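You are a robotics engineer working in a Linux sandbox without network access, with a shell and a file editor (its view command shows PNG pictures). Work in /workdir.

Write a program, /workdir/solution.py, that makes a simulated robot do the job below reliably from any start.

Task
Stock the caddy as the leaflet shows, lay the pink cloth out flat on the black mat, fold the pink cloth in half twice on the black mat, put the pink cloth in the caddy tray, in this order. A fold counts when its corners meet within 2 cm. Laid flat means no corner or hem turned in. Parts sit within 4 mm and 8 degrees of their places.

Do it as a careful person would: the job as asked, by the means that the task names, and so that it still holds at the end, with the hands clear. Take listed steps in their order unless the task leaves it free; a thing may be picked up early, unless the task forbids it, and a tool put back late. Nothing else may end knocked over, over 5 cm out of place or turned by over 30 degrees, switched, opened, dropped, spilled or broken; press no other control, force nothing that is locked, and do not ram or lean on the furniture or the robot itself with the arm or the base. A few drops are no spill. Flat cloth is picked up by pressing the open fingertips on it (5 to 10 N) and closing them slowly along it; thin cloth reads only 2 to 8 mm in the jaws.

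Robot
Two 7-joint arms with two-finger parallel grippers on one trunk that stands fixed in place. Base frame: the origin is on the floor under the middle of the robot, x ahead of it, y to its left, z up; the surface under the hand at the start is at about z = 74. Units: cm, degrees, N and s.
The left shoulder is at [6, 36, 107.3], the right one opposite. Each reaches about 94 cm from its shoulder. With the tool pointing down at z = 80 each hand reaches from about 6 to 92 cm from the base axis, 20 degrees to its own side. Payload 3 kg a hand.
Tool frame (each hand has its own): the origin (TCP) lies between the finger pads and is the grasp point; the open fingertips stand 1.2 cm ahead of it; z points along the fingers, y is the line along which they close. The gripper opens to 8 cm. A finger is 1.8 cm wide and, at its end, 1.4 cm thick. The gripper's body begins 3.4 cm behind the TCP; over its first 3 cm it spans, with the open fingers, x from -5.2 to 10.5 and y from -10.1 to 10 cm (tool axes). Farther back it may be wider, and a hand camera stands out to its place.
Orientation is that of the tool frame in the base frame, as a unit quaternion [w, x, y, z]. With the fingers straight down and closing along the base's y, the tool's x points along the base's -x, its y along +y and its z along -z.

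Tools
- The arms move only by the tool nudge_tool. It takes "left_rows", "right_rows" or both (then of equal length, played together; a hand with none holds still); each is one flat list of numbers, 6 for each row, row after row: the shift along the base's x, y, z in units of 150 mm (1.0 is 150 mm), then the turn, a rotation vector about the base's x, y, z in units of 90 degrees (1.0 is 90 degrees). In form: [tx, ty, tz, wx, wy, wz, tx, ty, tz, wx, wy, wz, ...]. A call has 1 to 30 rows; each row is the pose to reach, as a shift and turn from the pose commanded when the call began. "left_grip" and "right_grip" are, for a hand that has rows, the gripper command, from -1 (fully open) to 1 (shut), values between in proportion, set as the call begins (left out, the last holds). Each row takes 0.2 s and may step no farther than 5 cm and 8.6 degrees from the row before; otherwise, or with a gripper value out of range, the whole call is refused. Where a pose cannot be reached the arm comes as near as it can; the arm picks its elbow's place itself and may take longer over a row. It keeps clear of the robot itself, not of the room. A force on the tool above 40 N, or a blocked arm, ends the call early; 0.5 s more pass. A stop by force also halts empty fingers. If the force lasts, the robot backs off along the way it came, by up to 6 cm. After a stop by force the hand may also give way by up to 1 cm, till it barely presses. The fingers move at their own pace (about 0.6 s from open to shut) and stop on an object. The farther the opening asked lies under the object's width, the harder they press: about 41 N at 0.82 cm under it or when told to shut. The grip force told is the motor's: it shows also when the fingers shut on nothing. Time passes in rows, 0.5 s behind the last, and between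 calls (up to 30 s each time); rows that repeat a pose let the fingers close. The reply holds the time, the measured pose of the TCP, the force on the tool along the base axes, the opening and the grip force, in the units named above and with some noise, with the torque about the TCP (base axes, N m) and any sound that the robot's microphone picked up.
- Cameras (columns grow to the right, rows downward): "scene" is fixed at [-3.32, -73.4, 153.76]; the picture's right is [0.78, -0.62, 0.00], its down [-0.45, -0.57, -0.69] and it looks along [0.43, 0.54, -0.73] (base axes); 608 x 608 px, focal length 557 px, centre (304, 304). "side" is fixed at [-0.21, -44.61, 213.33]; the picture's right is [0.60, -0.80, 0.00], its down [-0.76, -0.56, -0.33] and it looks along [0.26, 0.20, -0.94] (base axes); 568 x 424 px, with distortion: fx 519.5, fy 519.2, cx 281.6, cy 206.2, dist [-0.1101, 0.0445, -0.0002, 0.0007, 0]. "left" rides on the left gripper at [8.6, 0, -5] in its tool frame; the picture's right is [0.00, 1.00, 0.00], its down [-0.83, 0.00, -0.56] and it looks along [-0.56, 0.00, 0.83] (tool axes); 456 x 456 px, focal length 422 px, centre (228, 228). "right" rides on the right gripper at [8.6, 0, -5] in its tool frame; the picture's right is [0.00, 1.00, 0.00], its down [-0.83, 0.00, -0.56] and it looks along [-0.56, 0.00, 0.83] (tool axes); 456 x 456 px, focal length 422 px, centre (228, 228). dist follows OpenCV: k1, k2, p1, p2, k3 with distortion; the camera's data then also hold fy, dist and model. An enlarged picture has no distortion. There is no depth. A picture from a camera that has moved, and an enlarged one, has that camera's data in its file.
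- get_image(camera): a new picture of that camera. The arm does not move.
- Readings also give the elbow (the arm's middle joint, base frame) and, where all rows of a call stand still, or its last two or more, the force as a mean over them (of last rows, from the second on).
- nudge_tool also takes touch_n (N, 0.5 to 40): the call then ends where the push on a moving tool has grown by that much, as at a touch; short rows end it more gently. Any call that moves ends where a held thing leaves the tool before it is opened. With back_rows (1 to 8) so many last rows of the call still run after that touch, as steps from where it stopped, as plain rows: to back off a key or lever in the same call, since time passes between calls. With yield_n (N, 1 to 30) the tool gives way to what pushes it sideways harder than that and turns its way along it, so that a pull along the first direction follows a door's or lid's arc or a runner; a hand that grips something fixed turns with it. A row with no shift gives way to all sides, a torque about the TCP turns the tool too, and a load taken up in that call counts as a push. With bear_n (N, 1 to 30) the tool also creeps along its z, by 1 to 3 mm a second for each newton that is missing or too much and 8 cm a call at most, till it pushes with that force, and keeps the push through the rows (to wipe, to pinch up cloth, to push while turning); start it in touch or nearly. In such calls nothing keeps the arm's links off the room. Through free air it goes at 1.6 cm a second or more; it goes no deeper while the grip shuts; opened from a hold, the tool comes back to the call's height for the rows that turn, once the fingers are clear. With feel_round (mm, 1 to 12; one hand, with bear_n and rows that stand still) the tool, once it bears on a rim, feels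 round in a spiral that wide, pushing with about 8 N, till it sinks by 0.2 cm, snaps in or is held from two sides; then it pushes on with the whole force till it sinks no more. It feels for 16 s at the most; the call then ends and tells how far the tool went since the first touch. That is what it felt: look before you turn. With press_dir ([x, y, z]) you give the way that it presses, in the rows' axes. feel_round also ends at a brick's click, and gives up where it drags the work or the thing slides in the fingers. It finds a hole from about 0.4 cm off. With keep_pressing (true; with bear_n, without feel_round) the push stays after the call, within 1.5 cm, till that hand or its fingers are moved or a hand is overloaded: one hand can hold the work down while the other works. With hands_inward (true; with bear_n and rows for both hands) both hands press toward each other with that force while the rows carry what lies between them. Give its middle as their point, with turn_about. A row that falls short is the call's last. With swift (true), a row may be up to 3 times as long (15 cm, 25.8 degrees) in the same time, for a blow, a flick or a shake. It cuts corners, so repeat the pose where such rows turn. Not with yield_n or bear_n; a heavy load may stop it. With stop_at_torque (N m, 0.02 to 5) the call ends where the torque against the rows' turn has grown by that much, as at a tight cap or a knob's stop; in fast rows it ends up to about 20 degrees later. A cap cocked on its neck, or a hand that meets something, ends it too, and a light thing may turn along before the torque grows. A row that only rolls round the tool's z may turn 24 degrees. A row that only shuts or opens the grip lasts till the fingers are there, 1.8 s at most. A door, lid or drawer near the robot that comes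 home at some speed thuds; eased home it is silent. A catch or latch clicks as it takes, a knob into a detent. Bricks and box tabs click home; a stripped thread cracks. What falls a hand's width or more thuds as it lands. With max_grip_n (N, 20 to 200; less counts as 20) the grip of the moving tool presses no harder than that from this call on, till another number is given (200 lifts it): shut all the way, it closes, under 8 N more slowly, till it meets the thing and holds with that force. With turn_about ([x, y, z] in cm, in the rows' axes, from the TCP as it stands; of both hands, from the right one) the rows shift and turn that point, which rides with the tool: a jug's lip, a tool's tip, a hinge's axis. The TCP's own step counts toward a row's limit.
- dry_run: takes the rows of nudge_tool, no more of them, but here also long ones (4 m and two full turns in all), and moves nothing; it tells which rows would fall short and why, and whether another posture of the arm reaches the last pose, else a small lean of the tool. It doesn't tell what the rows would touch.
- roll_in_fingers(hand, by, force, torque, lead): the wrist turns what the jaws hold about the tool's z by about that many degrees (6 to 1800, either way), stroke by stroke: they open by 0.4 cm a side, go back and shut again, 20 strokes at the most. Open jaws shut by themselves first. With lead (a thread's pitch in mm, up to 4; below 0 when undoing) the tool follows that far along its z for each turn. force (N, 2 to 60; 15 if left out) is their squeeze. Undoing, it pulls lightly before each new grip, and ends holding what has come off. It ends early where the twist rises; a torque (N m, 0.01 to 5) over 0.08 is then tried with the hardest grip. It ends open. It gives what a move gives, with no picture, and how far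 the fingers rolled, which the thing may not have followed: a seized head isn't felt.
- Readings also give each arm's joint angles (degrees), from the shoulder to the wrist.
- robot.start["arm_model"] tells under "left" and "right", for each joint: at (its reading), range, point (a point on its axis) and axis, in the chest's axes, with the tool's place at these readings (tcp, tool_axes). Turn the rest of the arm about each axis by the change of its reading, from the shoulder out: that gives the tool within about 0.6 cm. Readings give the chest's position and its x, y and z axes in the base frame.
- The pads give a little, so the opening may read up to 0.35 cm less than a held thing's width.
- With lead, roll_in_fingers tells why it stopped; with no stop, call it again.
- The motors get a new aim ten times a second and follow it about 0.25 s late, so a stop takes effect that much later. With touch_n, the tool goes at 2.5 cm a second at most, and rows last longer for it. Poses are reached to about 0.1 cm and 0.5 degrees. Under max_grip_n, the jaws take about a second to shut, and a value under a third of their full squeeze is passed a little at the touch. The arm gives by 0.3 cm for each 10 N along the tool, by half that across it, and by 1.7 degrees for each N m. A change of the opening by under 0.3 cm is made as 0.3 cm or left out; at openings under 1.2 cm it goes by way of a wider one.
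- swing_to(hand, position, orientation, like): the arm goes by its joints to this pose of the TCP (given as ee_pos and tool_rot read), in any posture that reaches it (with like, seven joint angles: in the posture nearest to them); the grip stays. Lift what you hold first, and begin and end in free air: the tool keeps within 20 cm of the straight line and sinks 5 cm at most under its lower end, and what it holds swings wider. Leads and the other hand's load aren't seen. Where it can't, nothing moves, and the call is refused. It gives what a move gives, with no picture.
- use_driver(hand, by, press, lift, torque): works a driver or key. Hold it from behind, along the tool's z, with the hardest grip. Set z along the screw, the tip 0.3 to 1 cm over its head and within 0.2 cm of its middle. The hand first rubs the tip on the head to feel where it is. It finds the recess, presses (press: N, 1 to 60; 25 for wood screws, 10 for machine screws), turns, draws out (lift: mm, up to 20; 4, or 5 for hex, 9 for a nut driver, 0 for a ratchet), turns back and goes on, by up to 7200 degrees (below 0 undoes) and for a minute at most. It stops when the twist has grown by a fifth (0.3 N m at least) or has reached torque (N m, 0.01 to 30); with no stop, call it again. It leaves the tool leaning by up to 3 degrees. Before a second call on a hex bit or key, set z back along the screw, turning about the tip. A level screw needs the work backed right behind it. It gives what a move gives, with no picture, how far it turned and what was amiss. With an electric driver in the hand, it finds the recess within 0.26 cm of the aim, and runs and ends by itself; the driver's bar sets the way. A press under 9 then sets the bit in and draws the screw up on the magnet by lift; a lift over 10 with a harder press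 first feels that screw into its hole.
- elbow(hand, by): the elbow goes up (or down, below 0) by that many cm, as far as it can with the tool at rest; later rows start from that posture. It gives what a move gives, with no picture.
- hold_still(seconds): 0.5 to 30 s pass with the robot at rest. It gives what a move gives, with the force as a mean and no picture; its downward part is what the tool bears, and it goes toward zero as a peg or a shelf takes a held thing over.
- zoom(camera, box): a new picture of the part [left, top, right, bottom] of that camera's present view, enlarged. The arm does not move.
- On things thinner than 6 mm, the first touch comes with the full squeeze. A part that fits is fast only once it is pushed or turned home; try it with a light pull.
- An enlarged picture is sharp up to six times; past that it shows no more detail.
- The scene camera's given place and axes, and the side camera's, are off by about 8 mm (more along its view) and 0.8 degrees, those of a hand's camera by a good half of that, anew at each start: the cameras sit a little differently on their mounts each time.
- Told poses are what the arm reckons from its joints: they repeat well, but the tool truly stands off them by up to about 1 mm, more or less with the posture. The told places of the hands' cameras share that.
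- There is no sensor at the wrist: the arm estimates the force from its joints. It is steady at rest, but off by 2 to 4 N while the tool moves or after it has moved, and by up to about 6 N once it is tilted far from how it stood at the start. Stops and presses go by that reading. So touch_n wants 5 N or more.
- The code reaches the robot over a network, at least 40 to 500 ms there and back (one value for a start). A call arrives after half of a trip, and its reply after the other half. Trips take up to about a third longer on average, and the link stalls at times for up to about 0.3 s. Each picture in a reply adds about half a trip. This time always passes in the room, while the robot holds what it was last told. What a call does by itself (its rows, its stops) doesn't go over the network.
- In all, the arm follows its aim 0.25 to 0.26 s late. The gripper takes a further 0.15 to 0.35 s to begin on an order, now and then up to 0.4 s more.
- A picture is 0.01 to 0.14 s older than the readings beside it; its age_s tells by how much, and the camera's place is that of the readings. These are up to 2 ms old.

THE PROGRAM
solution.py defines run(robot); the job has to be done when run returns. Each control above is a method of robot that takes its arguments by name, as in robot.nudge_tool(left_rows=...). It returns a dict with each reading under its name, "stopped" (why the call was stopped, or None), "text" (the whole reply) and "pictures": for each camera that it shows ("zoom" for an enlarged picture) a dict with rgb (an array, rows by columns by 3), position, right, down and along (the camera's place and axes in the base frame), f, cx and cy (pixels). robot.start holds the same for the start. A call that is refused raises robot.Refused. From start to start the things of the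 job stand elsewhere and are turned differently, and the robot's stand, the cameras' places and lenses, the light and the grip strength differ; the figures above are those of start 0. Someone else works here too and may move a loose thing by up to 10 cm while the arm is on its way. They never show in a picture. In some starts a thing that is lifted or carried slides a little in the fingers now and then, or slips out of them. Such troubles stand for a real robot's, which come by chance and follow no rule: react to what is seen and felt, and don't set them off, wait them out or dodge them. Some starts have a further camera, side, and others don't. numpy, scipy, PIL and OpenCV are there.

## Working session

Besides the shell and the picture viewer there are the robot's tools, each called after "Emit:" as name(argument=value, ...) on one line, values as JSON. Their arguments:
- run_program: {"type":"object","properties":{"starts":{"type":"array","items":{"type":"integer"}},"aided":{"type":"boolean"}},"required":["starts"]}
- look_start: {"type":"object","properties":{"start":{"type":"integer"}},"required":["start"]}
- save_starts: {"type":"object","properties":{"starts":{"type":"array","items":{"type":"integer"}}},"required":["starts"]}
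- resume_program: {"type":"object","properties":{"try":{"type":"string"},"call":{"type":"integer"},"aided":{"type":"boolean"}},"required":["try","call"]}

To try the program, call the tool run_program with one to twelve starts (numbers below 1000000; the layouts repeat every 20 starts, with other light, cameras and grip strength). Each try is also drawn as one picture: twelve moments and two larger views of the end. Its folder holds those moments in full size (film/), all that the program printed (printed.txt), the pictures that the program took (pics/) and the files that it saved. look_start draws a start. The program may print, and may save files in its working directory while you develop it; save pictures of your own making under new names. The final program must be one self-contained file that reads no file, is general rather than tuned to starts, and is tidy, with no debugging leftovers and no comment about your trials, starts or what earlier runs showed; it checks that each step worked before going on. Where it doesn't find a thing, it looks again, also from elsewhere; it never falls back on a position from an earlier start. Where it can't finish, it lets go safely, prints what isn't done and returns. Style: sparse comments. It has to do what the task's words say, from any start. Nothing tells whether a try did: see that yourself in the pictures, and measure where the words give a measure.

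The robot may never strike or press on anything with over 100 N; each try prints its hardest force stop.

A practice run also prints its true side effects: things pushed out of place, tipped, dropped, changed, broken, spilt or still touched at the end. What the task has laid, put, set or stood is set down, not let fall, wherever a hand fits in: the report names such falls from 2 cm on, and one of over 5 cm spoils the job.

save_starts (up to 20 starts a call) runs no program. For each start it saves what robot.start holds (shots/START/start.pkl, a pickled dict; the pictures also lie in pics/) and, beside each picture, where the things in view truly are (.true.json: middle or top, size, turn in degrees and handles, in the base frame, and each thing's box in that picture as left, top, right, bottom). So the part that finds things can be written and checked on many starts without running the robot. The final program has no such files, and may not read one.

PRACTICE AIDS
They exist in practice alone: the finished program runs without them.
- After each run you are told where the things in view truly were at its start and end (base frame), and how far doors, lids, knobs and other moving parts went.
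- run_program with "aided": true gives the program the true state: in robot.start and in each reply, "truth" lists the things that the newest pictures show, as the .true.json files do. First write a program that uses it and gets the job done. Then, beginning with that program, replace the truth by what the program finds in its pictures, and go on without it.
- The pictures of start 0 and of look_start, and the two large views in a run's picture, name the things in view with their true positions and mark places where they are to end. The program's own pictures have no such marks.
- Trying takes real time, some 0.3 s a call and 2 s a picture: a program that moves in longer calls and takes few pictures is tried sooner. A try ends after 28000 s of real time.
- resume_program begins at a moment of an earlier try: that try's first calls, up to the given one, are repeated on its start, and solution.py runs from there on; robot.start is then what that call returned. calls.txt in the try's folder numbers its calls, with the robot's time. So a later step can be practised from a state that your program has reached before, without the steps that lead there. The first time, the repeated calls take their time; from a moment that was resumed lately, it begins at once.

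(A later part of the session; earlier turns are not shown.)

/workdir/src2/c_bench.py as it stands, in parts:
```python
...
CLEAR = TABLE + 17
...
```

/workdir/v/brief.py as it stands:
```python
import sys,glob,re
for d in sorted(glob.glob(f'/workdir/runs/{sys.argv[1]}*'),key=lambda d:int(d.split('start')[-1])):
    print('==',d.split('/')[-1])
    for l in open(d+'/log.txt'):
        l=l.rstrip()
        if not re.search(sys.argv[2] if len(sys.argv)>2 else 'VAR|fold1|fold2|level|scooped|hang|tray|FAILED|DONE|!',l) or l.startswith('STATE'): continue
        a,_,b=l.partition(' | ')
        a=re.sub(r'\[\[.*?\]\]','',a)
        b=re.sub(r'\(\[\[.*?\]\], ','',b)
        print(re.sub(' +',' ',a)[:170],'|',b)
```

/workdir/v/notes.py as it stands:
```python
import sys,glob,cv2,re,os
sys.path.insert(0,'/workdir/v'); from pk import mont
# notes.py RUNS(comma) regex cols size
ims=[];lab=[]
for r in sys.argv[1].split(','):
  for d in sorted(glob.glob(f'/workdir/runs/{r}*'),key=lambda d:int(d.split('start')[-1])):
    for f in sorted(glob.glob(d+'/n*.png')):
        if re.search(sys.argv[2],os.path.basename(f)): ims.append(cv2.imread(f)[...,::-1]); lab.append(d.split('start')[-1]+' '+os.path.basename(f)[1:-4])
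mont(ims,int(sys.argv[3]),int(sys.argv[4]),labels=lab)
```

Emit:
run_program(starts=[0,1,2,3,5,6,11,12,13,14,16,18], aided=true)

```text
start 0: the program ran to its end; ended at 956 s after 413 calls; force stops 3, the hardest at 40 N; side effects: none; picture: runs/091_start0/film.png
truly, at the start (base frame, cm): spray bottle middle [41.8, -59.6, 79.7], turned 163.0 degrees; glue stick middle [34.1, -53.5, 78.6], turned 84.0 degrees; oil dropper middle [36.2, -37.7, 78.4], turned -85.0 degrees; tube of nozzle needles middle [34.7, -31.7, 78.3], turned -90.0 degrees; pink cloth middle [56.8, 28.4, 76.0], its own corners [[45.3, 24.0, 74.1], [56.9, 26.7, 74.1], [64.9, 39.3, 74.1], [56.2, 21.8, 74.1]], 25% lying open; black mat top [48.2, -8.0, 74.3], turned -90.0 degrees; caddy tray top [49.7, -44.5, 74.7], turned -90.0 degrees; leaflet middle [81.2, -15.0, 87.3], turned -97.0 degrees; cleaning caddy middle [49.7, -41.8, 75.6], turned -90.0 degrees
truly, at the end (base frame, cm): spray bottle middle [41.8, -59.6, 79.7], turned 163.0 degrees; glue stick middle [34.1, -53.5, 78.6], turned 84.0 degrees; oil dropper middle [36.2, -37.7, 78.4], turned -85.0 degrees; tube of nozzle needles middle [34.7, -31.7, 78.3], turned -90.0 degrees; pink cloth middle [46.2, -6.3, 74.6], its own corners [[31.3, 0.3, 74.5], [31.6, 0.4, 74.7], [60.8, 0.2, 75.7], [60.7, 0.1, 74.4]], 51% lying open; black mat top [48.2, -8.0, 74.3], turned -90.0 degrees; caddy tray top [49.7, -44.5, 74.7], turned -90.0 degrees; cleaning caddy middle [49.7, -41.8, 75.6], turned -90.0 degrees
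cloth: the fingers did not get hold of the cloth; trying again

start 1: the program ran to its end; ended at 415 s after 176 calls; force stops 0; side effects: none; picture: runs/091_start1/film.png
truly, at the start (base frame, cm): spray bottle middle [42.7, -55.5, 79.7], turned 18.0 degrees; glue stick middle [39.0, -36.9, 78.6], turned -156.0 degrees; oil dropper middle [43.9, -47.3, 78.4], turned -82.0 degrees; tube of nozzle needles middle [41.3, -31.5, 78.3], turned -119.0 degrees; pink cloth middle [59.4, 19.9, 75.9], its own corners [[48.9, 15.7, 74.1], [59.9, 17.3, 74.1], [67.9, 30.9, 74.1], [60.0, 13.3, 74.1]], 22% lying open; black mat top [58.2, -8.0, 74.3], turned -90.0 degrees; caddy tray top [59.7, -44.5, 74.7], turned -90.0 degrees; cleaning caddy middle [59.7, -41.8, 75.6], turned -90.0 degrees
truly, at the end (base frame, cm): spray bottle middle [42.7, -55.5, 79.7], turned 18.0 degrees; glue stick middle [39.0, -36.9, 78.6], turned -156.0 degrees; oil dropper middle [43.9, -47.3, 78.4], turned -82.0 degrees; tube of nozzle needles middle [41.3, -31.5, 78.3], turned -119.0 degrees; pink cloth middle [61.0, -44.2, 75.3], its own corners [[67.9, -37.8, 76.5], [68.0, -38.1, 76.4], [68.2, -38.5, 75.1], [67.2, -38.4, 74.9]], 25% lying open; black mat top [58.2, -8.0, 74.3], turned -90.0 degrees; caddy tray top [59.7, -44.5, 74.7], turned -90.0 degrees; cleaning caddy middle [59.7, -41.8, 75.6], turned -90.0 degrees

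start 2: the program ran to its end; ended at 327 s after 154 calls; force stops 0; side effects: none; picture: runs/091_start2/film.png
truly, at the start (base frame, cm): spray bottle middle [43.7, -34.7, 79.7], turned -29.0 degrees; glue stick middle [48.9, -42.6, 78.6], turned -119.0 degrees; oil dropper middle [48.1, -23.4, 78.4], turned -109.0 degrees; tube of nozzle needles middle [48.7, -19.3, 78.3], turned -123.0 degrees; pink cloth middle [69.0, 41.4, 76.0], its own corners [[58.5, 37.6, 74.1], [68.9, 40.3, 74.1], [74.7, 50.8, 74.1], [71.0, 33.1, 74.3]], 20% lying open; black mat top [63.2, 7.0, 74.3], turned -90.0 degrees; caddy tray top [64.7, -29.5, 74.7], turned -90.0 degrees; cleaning caddy middle [64.7, -26.8, 75.6], turned -90.0 degrees
truly, at the end (base frame, cm): spray bottle middle [43.7, -34.7, 79.7], turned -29.0 degrees; glue stick middle [48.9, -42.6, 78.6], turned -119.0 degrees; oil dropper middle [48.1, -23.4, 78.4], turned -109.0 degrees; tube of nozzle needles middle [48.7, -19.3, 78.3], turned -123.0 degrees; pink cloth middle [66.3, -29.0, 75.3], its own corners [[73.8, -23.3, 74.8], [72.7, -22.5, 75.2], [72.5, -23.2, 76.1], [73.7, -23.6, 75.1]], 25% lying open; black mat top [63.2, 7.0, 74.3], turned -90.0 degrees; caddy tray top [64.7, -29.5, 74.7], turned -90.0 degrees

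start 3: the program ran to its end; ended at 695 s after 320 calls; force stops 1, the hardest at 40 N; side effects: none; picture: runs/091_start3/film.png
truly, at the start (base frame, cm): spray bottle middle [52.5, -43.5, 79.7], turned -147.0 degrees; glue stick middle [48.6, -15.5, 78.6], turned 16.0 degrees; oil dropper middle [53.5, -19.9, 78.4], turned -100.0 degrees; tube of nozzle needles middle [57.2, -13.7, 78.3], turned -99.0 degrees; pink cloth middle [67.2, 41.3, 76.0], its own corners [[57.6, 41.5, 74.4], [68.0, 41.2, 74.1], [75.9, 51.1, 74.2], [61.8, 36.9, 74.1]], 21% lying open; black mat top [68.2, 12.0, 74.3], turned -90.0 degrees; caddy tray top [69.7, -24.5, 74.7], turned -90.0 degrees; cleaning caddy middle [69.7, -21.8, 75.6], turned -90.0 degrees
truly, at the end (base frame, cm): spray bottle middle [52.5, -43.5, 79.7], turned -147.0 degrees; glue stick middle [48.6, -15.5, 78.6], turned 16.0 degrees; oil dropper middle [53.5, -19.9, 78.4], turned -100.0 degrees; tube of nozzle needles middle [57.2, -13.7, 78.3], turned -99.0 degrees; pink cloth middle [62.2, 14.8, 74.8], its own corners [[68.8, 22.1, 74.4], [69.2, 22.0, 74.8], [69.0, 22.4, 75.0], [67.4, 22.0, 74.4]], 26% lying open; black mat top [68.2, 12.0, 74.3], turned -90.0 degrees; caddy tray top [69.7, -24.5, 74.7], turned -90.0 degrees
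cloth: stopped in row 2 (right hand): the force on the tool passed its limit at 40 N (the readings are from after the stop); the commanded pose is now the measured one; trying again

start 5: the program ran to its end; ended at 753 s after 342 calls; force stops 3, the hardest at 40 N; side effects: none; picture: runs/091_start5/film.png
truly, at the start (base frame, cm): spray bottle middle [42.3, -40.8, 79.7], turned -155.0 degrees; glue stick middle [36.9, -26.8, 78.6], turned 97.0 degrees; oil dropper middle [34.4, -11.1, 78.4], turned -117.0 degrees; tube of nozzle needles middle [40.9, -14.7, 78.3], turned -114.0 degrees; pink cloth middle [55.7, 44.9, 76.2], its own corners [[45.7, 39.8, 74.1], [56.1, 42.7, 74.1], [61.4, 56.4, 74.1], [56.1, 37.4, 74.1]], 20% lying open; black mat top [53.2, 17.0, 74.3], turned -90.0 degrees; caddy tray top [54.7, -19.5, 74.7], turned -90.0 degrees; cleaning caddy middle [54.7, -16.8, 75.6], turned -90.0 degrees; test cube middle [92.1, -31.7, 75.5], turned -81.0 degrees; leaflet middle [87.1, 12.9, 87.3], turned -94.0 degrees
truly, at the end (base frame, cm): spray bottle middle [42.3, -40.8, 79.7], turned -155.0 degrees; glue stick middle [36.9, -26.8, 78.6], turned 97.0 degrees; oil dropper middle [34.4, -11.1, 78.4], turned -117.0 degrees; tube of nozzle needles middle [40.9, -14.7, 78.3], turned -114.0 degrees; pink cloth middle [56.4, -19.2, 75.7], its own corners [[63.7, -14.1, 74.8], [63.7, -13.4, 75.9], [63.6, -15.0, 77.5], [62.9, -13.8, 74.8]], 25% lying open; black mat top [53.2, 17.0, 74.3], turned -90.0 degrees; caddy tray top [54.7, -19.5, 74.7], turned -90.0 degrees
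cloth: the fingers did not get hold of the cloth; trying again

start 6: the program ran to its end; ended at 831 s after 343 calls; force stops 0; side effects: none; picture: runs/091_start6/film.png
truly, at the start (base frame, cm): spray bottle middle [46.5, -42.9, 79.7], turned 93.0 degrees; glue stick middle [41.1, -42.9, 78.6], turned 26.0 degrees; oil dropper middle [44.0, -52.7, 78.4], turned -79.0 degrees; tube of nozzle needles middle [39.2, -36.5, 78.3], turned -99.0 degrees; pink cloth middle [64.7, 13.4, 76.0], its own corners [[52.3, 13.3, 74.3], [62.7, 14.1, 74.1], [76.5, 22.4, 74.3], [61.3, 7.2, 74.9]], 20% lying open; black mat top [58.2, -13.0, 74.3], turned -90.0 degrees; caddy tray top [59.7, -49.5, 74.7], turned -90.0 degrees; cleaning caddy middle [59.7, -46.8, 75.6], turned -90.0 degrees
truly, at the end (base frame, cm): spray bottle middle [46.5, -42.9, 79.7], turned 93.0 degrees; glue stick middle [41.1, -42.9, 78.6], turned 26.0 degrees; oil dropper middle [44.0, -52.7, 78.4], turned -79.0 degrees; tube of nozzle needles middle [39.2, -36.5, 78.3], turned -99.0 degrees; pink cloth middle [55.0, -6.8, 76.6], its own corners [[56.0, -7.7, 74.4], [53.0, -8.1, 74.4], [52.7, -7.6, 74.4], [56.8, -4.9, 74.4]], 17% lying open; black mat top [58.2, -13.0, 74.3], turned -90.0 degrees; caddy tray top [59.7, -49.5, 74.7], turned -90.0 degrees; cleaning caddy middle [59.7, -46.8, 75.6], turned -90.0 degrees
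cloth: the fingers did not get hold of the cloth; trying again

start 11: the program ran to its end; ended at 1257 s after 566 calls; force stops 0; side effects: none; picture: runs/091_start11/film.png
truly, at the start (base frame, cm): spray bottle middle [47.2, -54.5, 79.7], turned 123.0 degrees; glue stick middle [40.1, -34.3, 78.6], turned 67.0 degrees; oil dropper middle [36.5, -39.6, 78.4], turned -80.0 degrees; tube of nozzle needles middle [33.7, -28.3, 78.3], turned -66.0 degrees; pink cloth middle [59.3, 31.3, 76.0], its own corners [[51.3, 24.6, 74.1], [60.2, 30.2, 74.1], [62.4, 41.1, 74.4], [62.1, 25.2, 74.1]], 19% lying open; black mat top [53.2, -3.0, 74.3], turned -90.0 degrees; caddy tray top [54.7, -39.5, 74.7], turned -90.0 degrees; cleaning caddy middle [54.7, -36.8, 75.6], turned -90.0 degrees
truly, at the end (base frame, cm): spray bottle middle [47.2, -54.5, 79.7], turned 123.0 degrees; glue stick middle [40.1, -34.3, 78.6], turned 67.0 degrees; oil dropper middle [36.5, -39.6, 78.4], turned -80.0 degrees; pink cloth middle [45.3, 6.0, 75.3], its own corners [[33.5, 14.8, 76.4], [36.6, -10.6, 75.8], [37.7, 11.7, 75.5], [62.2, 16.5, 74.4]], 47% lying open; black mat top [53.2, -3.0, 74.3], turned -90.0 degrees; caddy tray top [54.7, -39.5, 74.7], turned -90.0 degrees; cleaning caddy middle [54.7, -36.8, 75.6], turned -90.0 degrees
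cloth: the hand did not get to its place: out of reach; trying again
FAILED the cloth does not lie flat

start 12: the program ran to its end; ended at 908 s after 353 calls; force stops 3, the hardest at 40 N; side effects: none; picture: runs/091_start12/film.png
truly, at the start (base frame, cm): spray bottle middle [38.2, -64.5, 79.7], turned 146.0 degrees; glue stick middle [40.2, -55.0, 78.6], turned -172.0 degrees; oil dropper middle [35.8, -53.4, 78.4], turned -114.0 degrees; tube of nozzle needles middle [36.5, -49.0, 78.3], turned -74.0 degrees; pink cloth middle [60.9, 9.3, 76.1], its own corners [[51.3, 3.4, 74.1], [61.1, 7.6, 74.1], [67.9, 20.8, 74.1], [62.4, 3.5, 74.1]], 21% lying open; black mat top [53.2, -23.0, 74.3], turned -90.0 degrees; caddy tray top [54.7, -59.5, 74.7], turned -90.0 degrees; cleaning caddy middle [54.7, -56.8, 75.6], turned -90.0 degrees; leaflet middle [87.8, -26.2, 87.3], turned -78.0 degrees
truly, at the end (base frame, cm): spray bottle middle [38.2, -64.5, 79.7], turned 146.0 degrees; glue stick middle [40.2, -55.0, 78.6], turned -172.0 degrees; oil dropper middle [35.8, -53.4, 78.4], turned -114.0 degrees; tube of nozzle needles middle [36.5, -49.0, 78.3], turned -74.0 degrees; pink cloth middle [46.9, -15.9, 76.9], its own corners [[53.5, -15.4, 74.4], [51.6, -17.4, 74.5], [49.6, -18.2, 74.5], [49.2, -16.1, 74.7]], 15% lying open; black mat top [53.2, -23.0, 74.3], turned -90.0 degrees; caddy tray top [54.7, -59.5, 74.7], turned -90.0 degrees; cleaning caddy middle [54.7, -56.8, 75.6], turned -90.0 degrees

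start 13: the program ran to its end; ended at 687 s after 271 calls; force stops 0; side effects: none; picture: runs/091_start13/film.png
truly, at the start (base frame, cm): spray bottle middle [44.6, -65.2, 79.7], turned 99.0 degrees; glue stick middle [38.2, -45.1, 78.6], turned -99.0 degrees; oil dropper middle [37.7, -54.0, 78.4], turned -73.0 degrees; tube of nozzle needles middle [37.0, -39.6, 78.3], turned -63.0 degrees; pink cloth middle [55.7, 14.3, 76.0], its own corners [[43.8, 9.2, 74.1], [55.5, 14.1, 74.1], [62.5, 25.5, 74.1], [55.2, 8.0, 74.1]], 26% lying open; black mat top [53.2, -13.0, 74.3], turned -90.0 degrees; caddy tray top [54.7, -49.5, 74.7], turned -90.0 degrees; cleaning caddy middle [54.7, -46.8, 75.6], turned -90.0 degrees
truly, at the end (base frame, cm): spray bottle middle [44.6, -65.2, 79.7], turned 99.0 degrees; glue stick middle [38.2, -45.1, 78.6], turned -99.0 degrees; oil dropper middle [37.7, -54.0, 78.4], turned -73.0 degrees; tube of nozzle needles middle [37.0, -39.6, 78.3], turned -63.0 degrees; pink cloth middle [47.2, -7.2, 76.6], its own corners [[46.7, -6.1, 74.4], [45.7, -3.3, 74.4], [46.3, -2.3, 74.4], [47.3, -4.7, 74.4]], 14% lying open; black mat top [53.2, -13.0, 74.3], turned -90.0 degrees; caddy tray top [54.7, -49.5, 74.7], turned -90.0 degrees; cleaning caddy middle [54.7, -46.8, 75.6], turned -90.0 degrees

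start 14: the program ran to its end; ended at 515 s after 217 calls; force stops 0; side effects: none; picture: runs/091_start14/film.png
truly, at the start (base frame, cm): spray bottle middle [46.0, -56.9, 79.7], turned 147.0 degrees; glue stick middle [51.5, -30.4, 78.6], turned -95.0 degrees; oil dropper middle [48.3, -36.9, 78.4], turned -120.0 degrees; tube of nozzle needles middle [52.0, -35.7, 78.3], turned -94.0 degrees; pink cloth middle [69.0, 18.8, 75.9], its own corners [[57.8, 15.3, 74.1], [68.0, 19.2, 74.1], [77.3, 29.7, 74.2], [70.7, 10.1, 74.1]], 27% lying open; black mat top [63.2, -8.0, 74.3], turned -90.0 degrees; caddy tray top [64.7, -44.5, 74.7], turned -90.0 degrees; cleaning caddy middle [64.7, -41.8, 75.6], turned -90.0 degrees
truly, at the end (base frame, cm): spray bottle middle [46.0, -56.9, 79.7], turned 147.0 degrees; glue stick middle [51.5, -30.4, 78.6], turned -95.0 degrees; oil dropper middle [48.3, -36.9, 78.4], turned -120.0 degrees; tube of nozzle needles middle [52.0, -35.7, 78.3], turned -94.0 degrees; pink cloth middle [66.4, -44.7, 75.6], its own corners [[72.6, -39.5, 75.0], [73.2, -40.0, 75.0], [72.3, -37.9, 76.7], [73.2, -39.0, 75.5]], 24% lying open; black mat top [63.2, -8.0, 74.3], turned -90.0 degrees; caddy tray top [64.7, -44.5, 74.7], turned -90.0 degrees; cleaning caddy middle [64.7, -41.8, 75.6], turned -90.0 degrees

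start 16: the program ran to its end; ended at 355 s after 168 calls; force stops 1, the hardest at 40 N; side effects: none; picture: runs/091_start16/film.png
truly, at the start (base frame, cm): spray bottle middle [49.7, -51.0, 79.7], turned -4.0 degrees; glue stick middle [46.1, -28.6, 78.6], turned 166.0 degrees; oil dropper middle [46.8, -40.4, 78.4], turned -85.0 degrees; tube of nozzle needles middle [39.5, -24.8, 78.3], turned -68.0 degrees; pink cloth middle [58.8, 36.7, 76.3], its own corners [[47.7, 38.5, 74.5], [59.0, 37.0, 74.1], [67.2, 46.2, 74.1], [51.9, 34.9, 78.5]], 20% lying open; black mat top [58.2, 2.0, 74.3], turned -90.0 degrees; caddy tray top [59.7, -34.5, 74.7], turned -90.0 degrees; cleaning caddy middle [59.7, -31.8, 75.6], turned -90.0 degrees
truly, at the end (base frame, cm): spray bottle middle [49.7, -51.0, 79.7], turned -4.0 degrees; glue stick middle [46.1, -28.6, 78.6], turned 166.0 degrees; oil dropper middle [43.7, -37.7, 75.0], turned -126.0 degrees; tube of nozzle needles middle [39.5, -24.8, 78.3], turned -68.0 degrees; pink cloth middle [60.1, -34.0, 75.3], its own corners [[67.8, -28.6, 74.9], [68.2, -28.5, 76.3], [68.1, -28.3, 76.8], [67.0, -28.4, 74.8]], 26% lying open; black mat top [58.2, 2.0, 74.3], turned -90.0 degrees; caddy tray top [59.7, -34.5, 74.7], turned -90.0 degrees; cleaning caddy middle [59.7, -31.8, 75.6], turned -90.0 degrees

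start 18: the program ran to its end; ended at 343 s after 164 calls; force stops 0; side effects: none; picture: runs/091_start18/film.png
truly, at the start (base frame, cm): spray bottle middle [48.9, -60.4, 79.7], turned -49.0 degrees; glue stick middle [44.5, -31.7, 78.6], turned 13.0 degrees; oil dropper middle [49.1, -30.9, 78.4], turned -88.0 degrees; tube of nozzle needles middle [44.0, -26.9, 78.3], turned -82.0 degrees; pink cloth middle [72.9, 22.7, 75.9], its own corners [[62.1, 22.3, 74.1], [71.5, 23.8, 74.1], [84.8, 30.8, 75.4], [69.7, 15.6, 74.1]], 24% lying open; black mat top [63.2, -3.0, 74.3], turned -90.0 degrees; caddy tray top [64.7, -39.5, 74.7], turned -90.0 degrees; cleaning caddy middle [64.7, -36.8, 75.6], turned -90.0 degrees
truly, at the end (base frame, cm): spray bottle middle [48.9, -60.4, 79.7], turned -49.0 degrees; glue stick middle [44.5, -31.7, 78.6], turned 13.0 degrees; oil dropper middle [49.1, -30.9, 78.4], turned -88.0 degrees; tube of nozzle needles middle [44.0, -26.9, 78.3], turned -82.0 degrees; pink cloth middle [66.2, -39.3, 75.4], its own corners [[71.6, -32.8, 75.3], [71.9, -32.8, 76.0], [71.6, -32.3, 76.6], [71.4, -32.8, 74.8]], 24% lying open; black mat top [63.2, -3.0, 74.3], turned -90.0 degrees; caddy tray top [64.7, -39.5, 74.7], turned -90.0 degrees; cleaning caddy middle [64.7, -36.8, 75.6], turned -90.0 degrees
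```

```bash
cd /workdir; python3 v/brief.py 091 'fold1|fold2|shut|scooped|tray|FAILED|DONE|!' | cut -c1-150; rm -f v/m.png; python3 v/notes.py $(ls runs | grep ^091 | tr '\n' ',' | sed 's/,$//') "inside|shut" 10 200
```

```text
== 091_start0
 ! limit 19.9 right [4.0, -32.0, 3.0, 174.0, 3.0, 39.0, -55.0] [35.0, -32.0, 93.0, 60.0, 0.0, 0.0] | 
[95] 186 FAILED the fingers did not get hold of the cloth | 0.85, 76.4, [26.7, 39.4])
 ! limit 375.3 left [-135.0, -40.0, 163.0, 119.0, 12.0, 7.0, -69.0] [63.0, 9.0, 77.0, -90.0, 0.0, 18.0] | 
[205] 465 fold1 area 0.501 [29.8 15.2 30. 14.9] [0. 0. 0.5 0.2] | 0.52, 75.9, [1.6, 29.6])
 ! limit 472.5 right [28.0, 24.0, 4.0, 141.0, 60.0, 14.0, -117.0] [46.0, -14.0, 77.0, 90.0, 16.0, 0.0] | 
 ! reach 486.4 {'left': ([46.0, -3.0, 78.0, -90.0, 14.0, 0.0], [46.0, 1.0, 92.0, -83.0, 14.0, 0.0], 45, [22.6, 7.1, 17.9, 137.5, 15.7, 26.7, -56.5])} 
 ! reach 489.4 {'left': ([46.0, -3.0, 78.0, -90.0, 14.0, 0.0], [46.0, 1.0, 92.0, -83.0, 14.0, 0.0], 45, [22.6, 7.2, 17.9, 137.5, 15.7, 26.6, -56.5])} 
FAILED the hand did not get to its place: out of reach | 
 ! limit 718.8 left [75.0, 26.0, -29.0, 68.0, 13.0, 88.0, 119.0] [45.0, -20.0, 119.0, 70.0, 0.0, 0.0] | 
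 ! limit 883.5 left [22.0, 32.0, 31.0, 132.0, -73.0, 29.0, 117.0] [34.0, -6.0, 77.0, 1.0, 15.0, 0.0] | 
[386] 913 fold1 area 0.497 [29.5 15.2 30.1 14.7] [0. 0. 0.6 0.5] | 0.51, 75.7, [1.3, 29.6])
 ! 925.8 stopped in row 1 (right hand): the force on the tool passed its limit at 40 | 
 ! 936.4 stopped in row 1 (right hand): the force on the tool passed its limit at 40 | 
 ! 945.9 stopped in row 1 (right hand): the force on the tool passed its limit at 40 | 
FAILED the fingers did not get hold of the cloth | 
== 091_start1
 ! limit 103.3 left [65.0, 31.0, -20.0, 58.0, 10.0, 92.0, 119.0] [48.0, -20.0, 119.0, 70.0, 0.0, 0.0] | 
[126] 296 fold1 area 0.499 [29.8 15.1 29.9 14.9] [0. 0. 0.4 0.3] | 0.51, 75.5, [0.8, 29.8])
[140] 328 shut 0.43 0.36 | 0.42, 79.0, [0.6, 23.3])
[148] 348 fold2 area 0.262 [15.5 15.7 15.1 14.9] [0. 0.3 0.1 0. ] | 0.26, 76.0, [0.5, 1.4])
[163] 377 scooped 0.65 | 0.21, 77.9, [0.7, 1.6])
[174] 408 tray area 0.239 [14.9 15. 14. 14.7]  | 0.25, 77.7, [1.0, 1.8])
DONE 407.9 | 
== 091_start2
[104] 218 fold1 area 0.502 [29.8 15. 30.4 14.9] [0. 0. 0.6 0.6] | 0.51, 75.7, [1.0, 29.8])
[118] 246 shut 0.46 0.35 | 0.43, 79.1, [0.7, 23.6])
[126] 264 fold2 area 0.264 [15.7 15.4 15.3 15.2] [0.1 0.1 0.3 0. ] | 0.25, 76.1, [0.3, 1.4])
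[141] 291 scooped 0.7 | 0.2, 77.9, [0.4, 0.9])
[152] 319 tray area 0.232 [15.8 15.1 12.7 14.5]  | 0.25, 77.5, [1.2, 1.8])
DONE 319.3 | 
== 091_start3
[108] 229 fold1 area 0.515 [30.2 15.3 30.6 15.2] [0. 0. 0.4 0.6] | 0.51, 75.3, [0.5, 30.0])
[122] 257 shut 0.42 0.43 | 0.42, 79.1, [0.4, 23.5])
[129] 274 fold2 area 0.267 [15.8 15.4 15.3 15.4] [0. 0.1 0. 0. ] | 0.26, 76.4, [0.8, 1.6])
 ! reach 283.6 {'right': ([67.0, 20.0, 78.0, 93.0, 0.0, 4.0], [66.0, 15.0, 94.0, 83.0, -2.0, 3.0], 75, [33.5, 69.2, 22.3, 27.9, -19.7, 88.6, -39.2])} 
 ! reach 286.4 {'right': ([67.0, 20.0, 78.0, 93.0, 0.0, 4.0], [66.0, 15.0, 94.0, 84.0, -2.0, 3.0], 75, [34.1, 69.8, 21.5, 26.8, -18.9, 88.9, -39.9])} 
FAILED the hand did not get to its place: out of reach | 
 ! 407.3 stopped in row 2 (right hand): the force on the tool passed its limit at 40 | 
[189] 407 FAILED stopped in row 2 (right hand): the force on the tool passed its limit at 40 N (the readings are from after the stop); the commanded p
[291] 632 fold1 area 0.517 [30.1 15.4 30.3 15.3] [0. 0. 0.3 0.5] | 0.52, 75.5, [0.7, 30.0])
[305] 661 shut 0.42 0.34 | 0.43, 78.9, [0.7, 23.6])
[312] 678 fold2 area 0.270 [15.7 15.8 15.4 15.4] [0.3 0.1 0.3 0. ] | 0.26, 76.5, [0.6, 1.8])
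 ! reach 687.1 {'right': ([67.0, 19.0, 78.0, 94.0, 0.0, 4.0], [66.0, 15.0, 94.0, 83.0, -2.0, 4.0], 75, [35.3, 67.3, 14.6, 30.2, -12.0, 87.2, -40.3])} 
 ! reach 689.7 {'right': ([67.0, 19.0, 78.0, 94.0, 0.0, 4.0], [66.0, 15.0, 94.0, 84.0, -2.0, 4.0], 75, [35.8, 68.6, 14.4, 28.1, -12.1, 87.8, -41.1])} 
FAILED the hand did not get to its place: out of reach | 
== 091_start5
 ! 378.9 stopped in row 1 (left hand): the force on the tool passed its limit at 40 | 
 ! 388.0 stopped in row 1 (left hand): the force on the tool passed its limit at 40 | 
 ! 396.9 stopped in row 1 (left hand): the force on the tool passed its limit at 40 | 
[191] 402 FAILED the fingers did not get hold of the cloth | 0.96, 76.2, [28.9, 41.0])
[285] 633 fold1 area 0.491 [29.7 14.8 29.5 15. ] [0. 0. 0.6 0.2] | 0.51, 76.2, [1.3, 29.7])
[306] 674 shut 0.5 0.34 | 0.43, 79.2, [1.7, 23.5])
[314] 691 fold2 area 0.255 [15.5 15.3 15. 14.7] [0.3 0.4 0.2 0. ] | 0.26, 76.6, [1.1, 1.7])
[330] 720 scooped 0.61 | 0.22, 79.1, [1.3, 5.0])
[341] 750 tray area 0.236 [15.3 13.5 14.5 15.3]  | 0.25, 78.3, [1.3, 3.0])
DONE 750.1 | 
== 091_start6
[113] 268 fold1 area 0.495 [29.5 15. 30. 14.8] [0. 0. 0.4 0.5] | 0.51, 75.8, [0.6, 30.1])
[127] 301 shut 0.22 0.2 | 0.45, 78.5, [1.0, 26.8])
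[137] 324 fold2 area 0.363 [21.9 24.1 27. 29.7] [ 0.2 8.4 0. 12.7] | 0.37, 77.7, [4.1, 17.7])
FAILED the corners of the second fold do not meet | 
 ! limit 399.0 left [65.0, 31.0, -19.0, 59.0, 9.0, 92.0, 119.0] [48.0, -20.0, 119.0, 70.0, 0.0, 0.0] | 
[231] 550 FAILED the fingers did not get hold of the cloth | 0.72, 77.4, [26.4, 37.8])
[327] 788 fold1 area 0.500 [29.9 15.1 29.7 15. ] [0. 0. 0.3 0.2] | 0.51, 75.5, [0.9, 29.6])
 ! reach 808.8 {'left': ([56.0, -7.0, 78.0, -90.0, 14.0, 0.0], [55.0, -6.0, 92.0, -87.0, 14.0, 0.0], 55, [13.6, 26.8, 26.5, 112.6, -1.7, 34.1, -48.8])
 ! reach 812.1 {'left': ([56.0, -7.0, 78.0, -90.0, 14.0, 0.0], [56.0, -6.0, 92.0, -87.0, 14.0, -0.0], 55, [25.5, 25.0, 14.0, 112.3, 8.0, 34.6, -55.3])
FAILED the hand did not get to its place: out of reach | 
== 091_start11
 ! limit 96.7 left [74.0, 19.0, -26.0, 79.0, 8.0, 84.0, 118.0] [45.0, -16.0, 119.0, 70.0, 0.0, 0.0] | 
 ! limit 141.8 left [77.0, 19.0, -29.0, 78.0, 9.0, 85.0, 117.0] [45.0, -16.0, 119.0, 70.0, 0.0, 0.0] | 
 ! limit 191.9 left [73.0, 18.0, -24.0, 78.0, 8.0, 85.0, 118.0] [45.0, -16.0, 119.0, 70.0, 0.0, 0.0] | 
 ! reach 247.4 {'left': ([47.0, 0.0, 78.0, 10.0, 0.0, 0.0], [47.0, 1.0, 81.0, 10.0, 0.0, 0.0], 46, [58.2, 25.4, -16.2, 129.3, 14.6, 27.0, 40.2])} | 
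 ! reach 250.0 {'left': ([47.0, 0.0, 78.0, 10.0, 0.0, 0.0], [47.0, 1.0, 81.0, 10.0, 0.0, 0.0], 46, [58.0, 25.3, -16.1, 129.5, 14.7, 26.8, 40.0])} | 
[113] 250 FAILED the hand did not get to its place: out of reach | 0.55, 78.0, [16.8, 36.4])
 ! reach 251.3 {'left': ([42.0, 46.0, 110.0, 0.0, 0.0, 0.0], [47.0, 1.0, 82.0, 10.0, 0.0, 0.0], 37, [58.4, 24.2, -16.6, 129.7, 14.1, 27.7, 40.4])} | 
 ! reach 254.0 {'left': ([42.0, 46.0, 110.0, 0.0, 0.0, 0.0], [47.0, 1.0, 82.0, 10.0, 0.0, 0.0], 37, [58.4, 24.2, -16.6, 129.7, 14.1, 27.7, 40.4])} | 
 ! limit 331.5 left [73.0, 19.0, -25.0, 78.0, 8.0, 85.0, 118.0] [45.0, -16.0, 119.0, 70.0, 0.0, 0.0] | 
 ! limit 384.2 left [73.0, 19.0, -25.0, 78.0, 8.0, 84.0, 118.0] [45.0, -16.0, 119.0, 70.0, 0.0, 0.0] | 
 ! limit 718.1 left [73.0, 18.0, -25.0, 79.0, 8.0, 84.0, 118.0] [45.0, -16.0, 119.0, 70.0, 0.0, 0.0] | 
 ! limit 1074.8 left [73.0, 19.0, -24.0, 78.0, 8.0, 85.0, 118.0] [45.0, -16.0, 119.0, 70.0, 0.0, 0.0] | 
 ! limit 1184.8 left [71.0, 18.0, -22.0, 79.0, 7.0, 84.0, 119.0] [45.0, -16.0, 119.0, 70.0, 0.0, 0.0] | 
FAILED the cloth does not lie flat | 
== 091_start12
 ! limit 114.0 left [76.0, 30.0, -31.0, 63.0, 15.0, 90.0, 118.0] [45.0, -21.0, 119.0, 70.0, 0.0, 0.0] | 
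 ! limit 159.2 left [78.0, 31.0, -34.0, 63.0, 17.0, 91.0, 117.0] [45.0, -21.0, 119.0, 70.0, 0.0, 0.0] | 
 ! 220.6 stopped in row 1 (left hand): the held thing left the tool; the commanded p | 
 ! limit 252.7 right [2.0, -10.0, 14.0, 171.0, 7.0, 19.0, -42.0] [37.0, -28.0, 85.0, 50.0, 0.0, 0.0] | 
 ! limit 287.9 right [1.0, -9.0, 15.0, 170.0, 8.0, 19.0, -82.0] [37.0, -28.0, 85.0, 90.0, 0.0, 0.0] | 
[163] 399 fold1 area 0.495 [30. 14.9 29.8 14.8] [0. 0. 0.4 0.6] | 0.5, 75.8, [1.0, 29.5])
 ! limit 408.9 right [13.0, 23.0, -2.0, 140.0, 51.0, 21.0, -128.0] [51.0, -28.0, 77.0, 90.0, 16.0, 0.0] | 
 ! reach 423.0 {'left': ([51.0, -17.0, 78.0, -90.0, 14.0, 0.0], [50.0, -13.0, 92.0, -83.0, 13.0, -0.0], 58, [19.3, 27.9, 28.8, 110.3, -8.7, 35.2, -32.
 ! reach 426.6 {'left': ([51.0, -17.0, 78.0, -90.0, 14.0, 0.0], [50.0, -13.0, 92.0, -83.0, 13.0, -0.0], 58, [27.8, 26.1, 19.9, 110.5, -1.2, 34.8, -37.
FAILED the hand did not get to its place: out of reach | 
 ! limit 522.6 left [76.0, 30.0, -30.0, 63.0, 15.0, 90.0, 118.0] [45.0, -21.0, 119.0, 70.0, 0.0, 0.0] | 
 ! limit 569.5 left [77.0, 31.0, -33.0, 63.0, 16.0, 91.0, 118.0] [45.0, -21.0, 119.0, 70.0, 0.0, 0.0] | 
 ! 668.6 stopped in row 22 (left hand): the force on the tool passed its limit at 40 | 
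 ! 671.1 stopped in row 1 (left hand): the force on the tool passed its limit at 40 | 
 ! 699.7 stopped in row 1 (right hand): the force on the tool passed its limit at 40 | 
 ! limit 755.4 right [18.0, -9.0, -3.0, 170.0, -1.0, 19.0, -34.0] [37.0, -27.0, 85.0, 50.0, 0.0, 0.0] | 
[337] 863 fold1 area 0.496 [29.5 14.9 30.2 15. ] [0. 0. 0.5 0.6] | 0.5, 75.6, [0.9, 29.8])
 ! limit 870.7 right [24.0, 24.0, -13.0, 139.0, 59.0, 25.0, -134.0] [51.0, -29.0, 77.0, 90.0, 16.0, 0.0] | 
 ! reach 884.8 {'left': ([51.0, -18.0, 78.0, -90.0, 14.0, 0.0], [50.0, -13.0, 92.0, -83.0, 13.0, -0.0], 59, [19.7, 28.4, 28.7, 109.6, -8.6, 35.5, -32.
 ! reach 888.3 {'left': ([51.0, -18.0, 78.0, -90.0, 14.0, 0.0], [50.0, -13.0, 92.0, -83.0, 13.0, -0.0], 59, [29.1, 26.4, 18.7, 109.9, -0.3, 35.0, -37.
FAILED the hand did not get to its place: out of reach | 
== 091_start13
[107] 245 fold1 area 0.501 [29.7 15.2 30.1 14.8] [0. 0. 0.4 0.2] | 0.51, 75.6, [0.8, 29.7])
 ! reach 267.3 {'left': ([51.0, -7.0, 78.0, -90.0, 14.0, 0.0], [51.0, -5.0, 92.0, -86.0, 13.0, 0.0], 52, [19.5, 19.8, 22.4, 121.8, 3.3, 30.3, -48.6])}
 ! reach 270.4 {'left': ([51.0, -7.0, 78.0, -90.0, 14.0, 0.0], [51.0, -5.0, 92.0, -86.0, 13.0, 1.0], 52, [19.4, 19.8, 22.5, 121.9, 3.4, 30.1, -48.6])}
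FAILED the hand did not get to its place: out of reach | 
 ! limit 358.1 left [77.0, 28.0, -32.0, 67.0, 14.0, 89.0, 118.0] [45.0, -20.0, 119.0, 70.0, 0.0, 0.0] | 
 ! limit 404.7 left [79.0, 29.0, -35.0, 66.0, 16.0, 90.0, 117.0] [45.0, -20.0, 119.0, 70.0, 0.0, 0.0] | 
[255] 644 fold1 area 0.500 [29.8 15.1 29.8 15.1] [0. 0. 0.4 0.3] | 0.51, 75.6, [0.5, 29.4])
 ! limit 660.7 right [14.0, 28.0, 9.0, 137.0, 48.0, 14.0, -116.0] [51.0, -18.0, 76.0, 90.0, 16.0, 0.0] | 
 ! reach 665.1 {'left': ([51.0, -7.0, 78.0, -90.0, 14.0, 0.0], [51.0, -5.0, 92.0, -85.0, 13.0, 0.0], 52, [17.4, 19.3, 24.2, 122.5, 3.4, 30.5, -48.2])}
 ! reach 668.2 {'left': ([51.0, -7.0, 78.0, -90.0, 14.0, 0.0], [51.0, -5.0, 92.0, -86.0, 13.0, 0.0], 52, [17.2, 19.3, 24.4, 122.4, 3.5, 30.6, -48.8])}
FAILED the hand did not get to its place: out of reach | 
== 091_start14
 ! limit 107.2 left [53.0, 30.0, -5.0, 61.0, 3.0, 81.0, 118.0] [53.0, -20.0, 119.0, 70.0, -4.0, -7.0] | 
[166] 394 fold1 area 0.491 [29.5 14.8 30.1 14.8] [0. 0. 0.4 0.6] | 0.5, 75.5, [0.6, 30.0])
[180] 427 shut 0.47 0.37 | 0.43, 79.1, [0.5, 23.7])
[188] 447 fold2 area 0.257 [15.4 15.6 15. 14.7] [0. 0.3 0.1 0. ] | 0.26, 76.1, [0.9, 1.7])
[204] 477 scooped 0.74 | 0.22, 77.9, [0.8, 1.6])
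[215] 508 tray area 0.228 [14.5 15.8 13. 14.4]  | 0.24, 78.2, [0.9, 2.8])
DONE 508.3 | 
== 091_start16
 ! 46.2 stopped in row 1 (left hand): the force on the tool passed its limit at 40 | 
[118] 242 fold1 area 0.498 [29.5 15. 30. 15. ] [0. 0. 0.4 0.4] | 0.51, 75.4, [0.8, 29.9])
[132] 272 shut 0.42 0.35 | 0.42, 79.1, [0.8, 23.7])
[140] 291 fold2 area 0.259 [15.6 15.3 15.1 15. ] [0. 0.3 0. 0. ] | 0.27, 76.3, [0.4, 1.3])
[155] 321 scooped 0.88 | 0.22, 77.5, [0.8, 1.6])
[166] 350 tray area 0.245 [15. 14.9 14.5 14.7]  | 0.26, 77.0, [0.8, 2.3])
DONE 350.0 | 
== 091_start18
[108] 220 fold1 area 0.491 [29.3 14.8 30.2 14.9] [0. 0. 0.5 0.5] | 0.51, 75.5, [0.7, 30.1])
[129] 263 shut 0.42 0.34 | 0.45, 78.9, [0.6, 25.9])
[137] 280 fold2 area 0.258 [15.2 15.7 15.3 14.6] [0.1 0.2 0.4 0. ] | 0.27, 75.9, [0.6, 1.2])
[152] 309 scooped 0.97 | 0.22, 77.7, [0.9, 1.5])
[163] 338 tray area 0.228 [15.7 15.4 11.9 14.7]  | 0.24, 78.2, [0.8, 1.9])
DONE 338.4 | 
```

View /workdir/v/m.png

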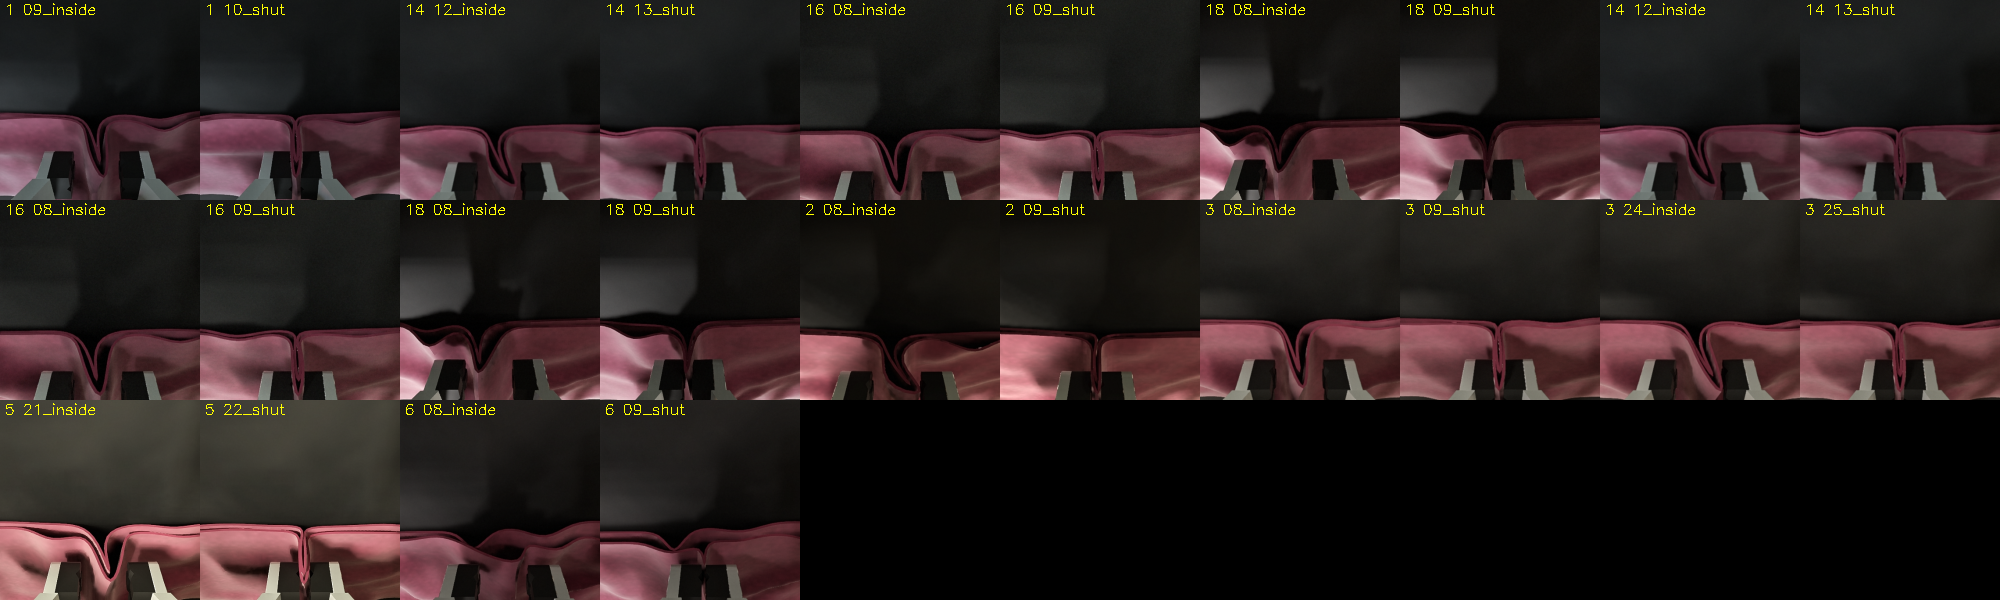

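```bash
cd /workdir
cat src2/t_air.py; grep -h pinch runs/091_start{0,6,18,5}/log.txt | grep "16.0" ; sed -n '/^ *! 925/,+2p' runs/091_start0/log.txt | cut -c1-200;  awk '$2>920 && $2<940' runs/091_start0/calls.txt | cut -c1-250; rm -f v/m.png; python3 v/notes.py $(ls runs | grep ^091 | tr '\n' ',' | sed 's/,$//') "tray" 6 300
```

```text
import re
def run(robot):
    B=Bench(robot); A=B.arms; B.rest(*HANDS)
    for (x,y) in ((53,-23),(53,-13),(48,-8),(58,-13),(68,12)):
     for sv in (0,6):
      for name,s,e in (('-u',min(12,77-x),max(-11,41-x)),('+u',max(35-x,-19),min(8,72-x))):
       res=[]
       for p0,p1,pr,pl in ((10,0,0,18),(10,0,6,18),(18,4,4,18),(18,4,12,18),(14,6,12,14),(18,10,16,20)):
        yy=y+sv; d=np.sign(e-s); way=[(s+d*r,z) for r,z in FOLD_WAY]+[(e,2.7)]; g=12.6
        P={RIGHT:[pose((x,yy-5),91,90,p0),pose((x,yy-5),75.7,90,p0),pose((x,yy-8.5),78.7,90,p1),pose((x,yy-8.5),78.7,90,p1),pose((x,yy-8.5),88,90,pr)]+[leaned(RIGHT,pose((x+r,yy-4.5),74+z,90,pr)) for r,z in way],
           LEFT:[B.rest_pose(LEFT),B.rest_pose(LEFT),pose((x,yy+12),91,-90,pl),pose((x,yy-8.5+g),77,-90,pl),pose((x,yy-8.5+g),88,-90,pl)]+[leaned(LEFT,pose((x+r,yy-4.5+g),74+z,-90,pl)) for r,z in way]}
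        try: t=robot.dry_run(left_rows=A._rows(LEFT,P[LEFT]),right_rows=A._rows(RIGHT,P[RIGHT]))['text']
        except Exception as ex: t=str(ex)
        res.append('ok' if 'every row' in t else ';'.join(h[0]+r.replace(' ','') for h,r in re.findall(r'(left|right) hand would fall short: row ([\d, ]+)',t)) or t[:50])
       print(x,y,sv,name,res)
   pinch {'right': ([46.2, -13.6, 75.8, 90.2, 16.0, 0.0], 0.37)}
   pinch {'right': ([56.1, -18.1, 75.8, 90.4, 16.0, 0.0], 0.31)}
   pinch {'right': ([56.0, -18.5, 75.8, 90.5, 16.0, 0.0], 0.4)}
   pinch {'left': ([48.5, -0.7, 76.6, 0.7, 15.0, 0.0], 0.21), 'right': ([75.2, -0.3, 76.6, 0.7, 16.0, 0.0], 0.23)}
   pinch {'right': ([61.0, -8.2, 75.8, 90.7, 16.0, 0.0], 0.13)}
   pinch {'right': ([61.0, -8.4, 75.7, 90.7, 16.0, 0.0], 0.34)}
   pinch {'right': ([50.9, 11.8, 75.8, 89.8, 16.0, 0.0], 0.18)}
   pinch {'right': ([50.9, 11.6, 75.9, 89.8, 16.0, 0.0], 0.34)}
   ! 925.8 stopped in row 1 (right hand): the force on the tool passed its limit at 40
   ! 936.4 stopped in row 1 (right hand): the force on the tool passed its limit at 40
   ! 945.9 stopped in row 1 (right hand): the force on the tool passed its limit at 40
388 921.2 s nudge_tool
389 923.3 s nudge_tool
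390 924.2 s nudge_tool
391 925.8 s nudge_tool
392 927.2 s nudge_tool
393 928.4 s nudge_tool
394 929.3 s nudge_tool
395 930.3 s nudge_tool
396 931.9 s nudge_tool
397 933.5 s nudge_tool
398 934.5 s nudge_tool
399 936.4 s nudge_tool
400 937.8 s nudge_tool
401 938.9 s nudge_tool
402 939.8 s nudge_tool
```

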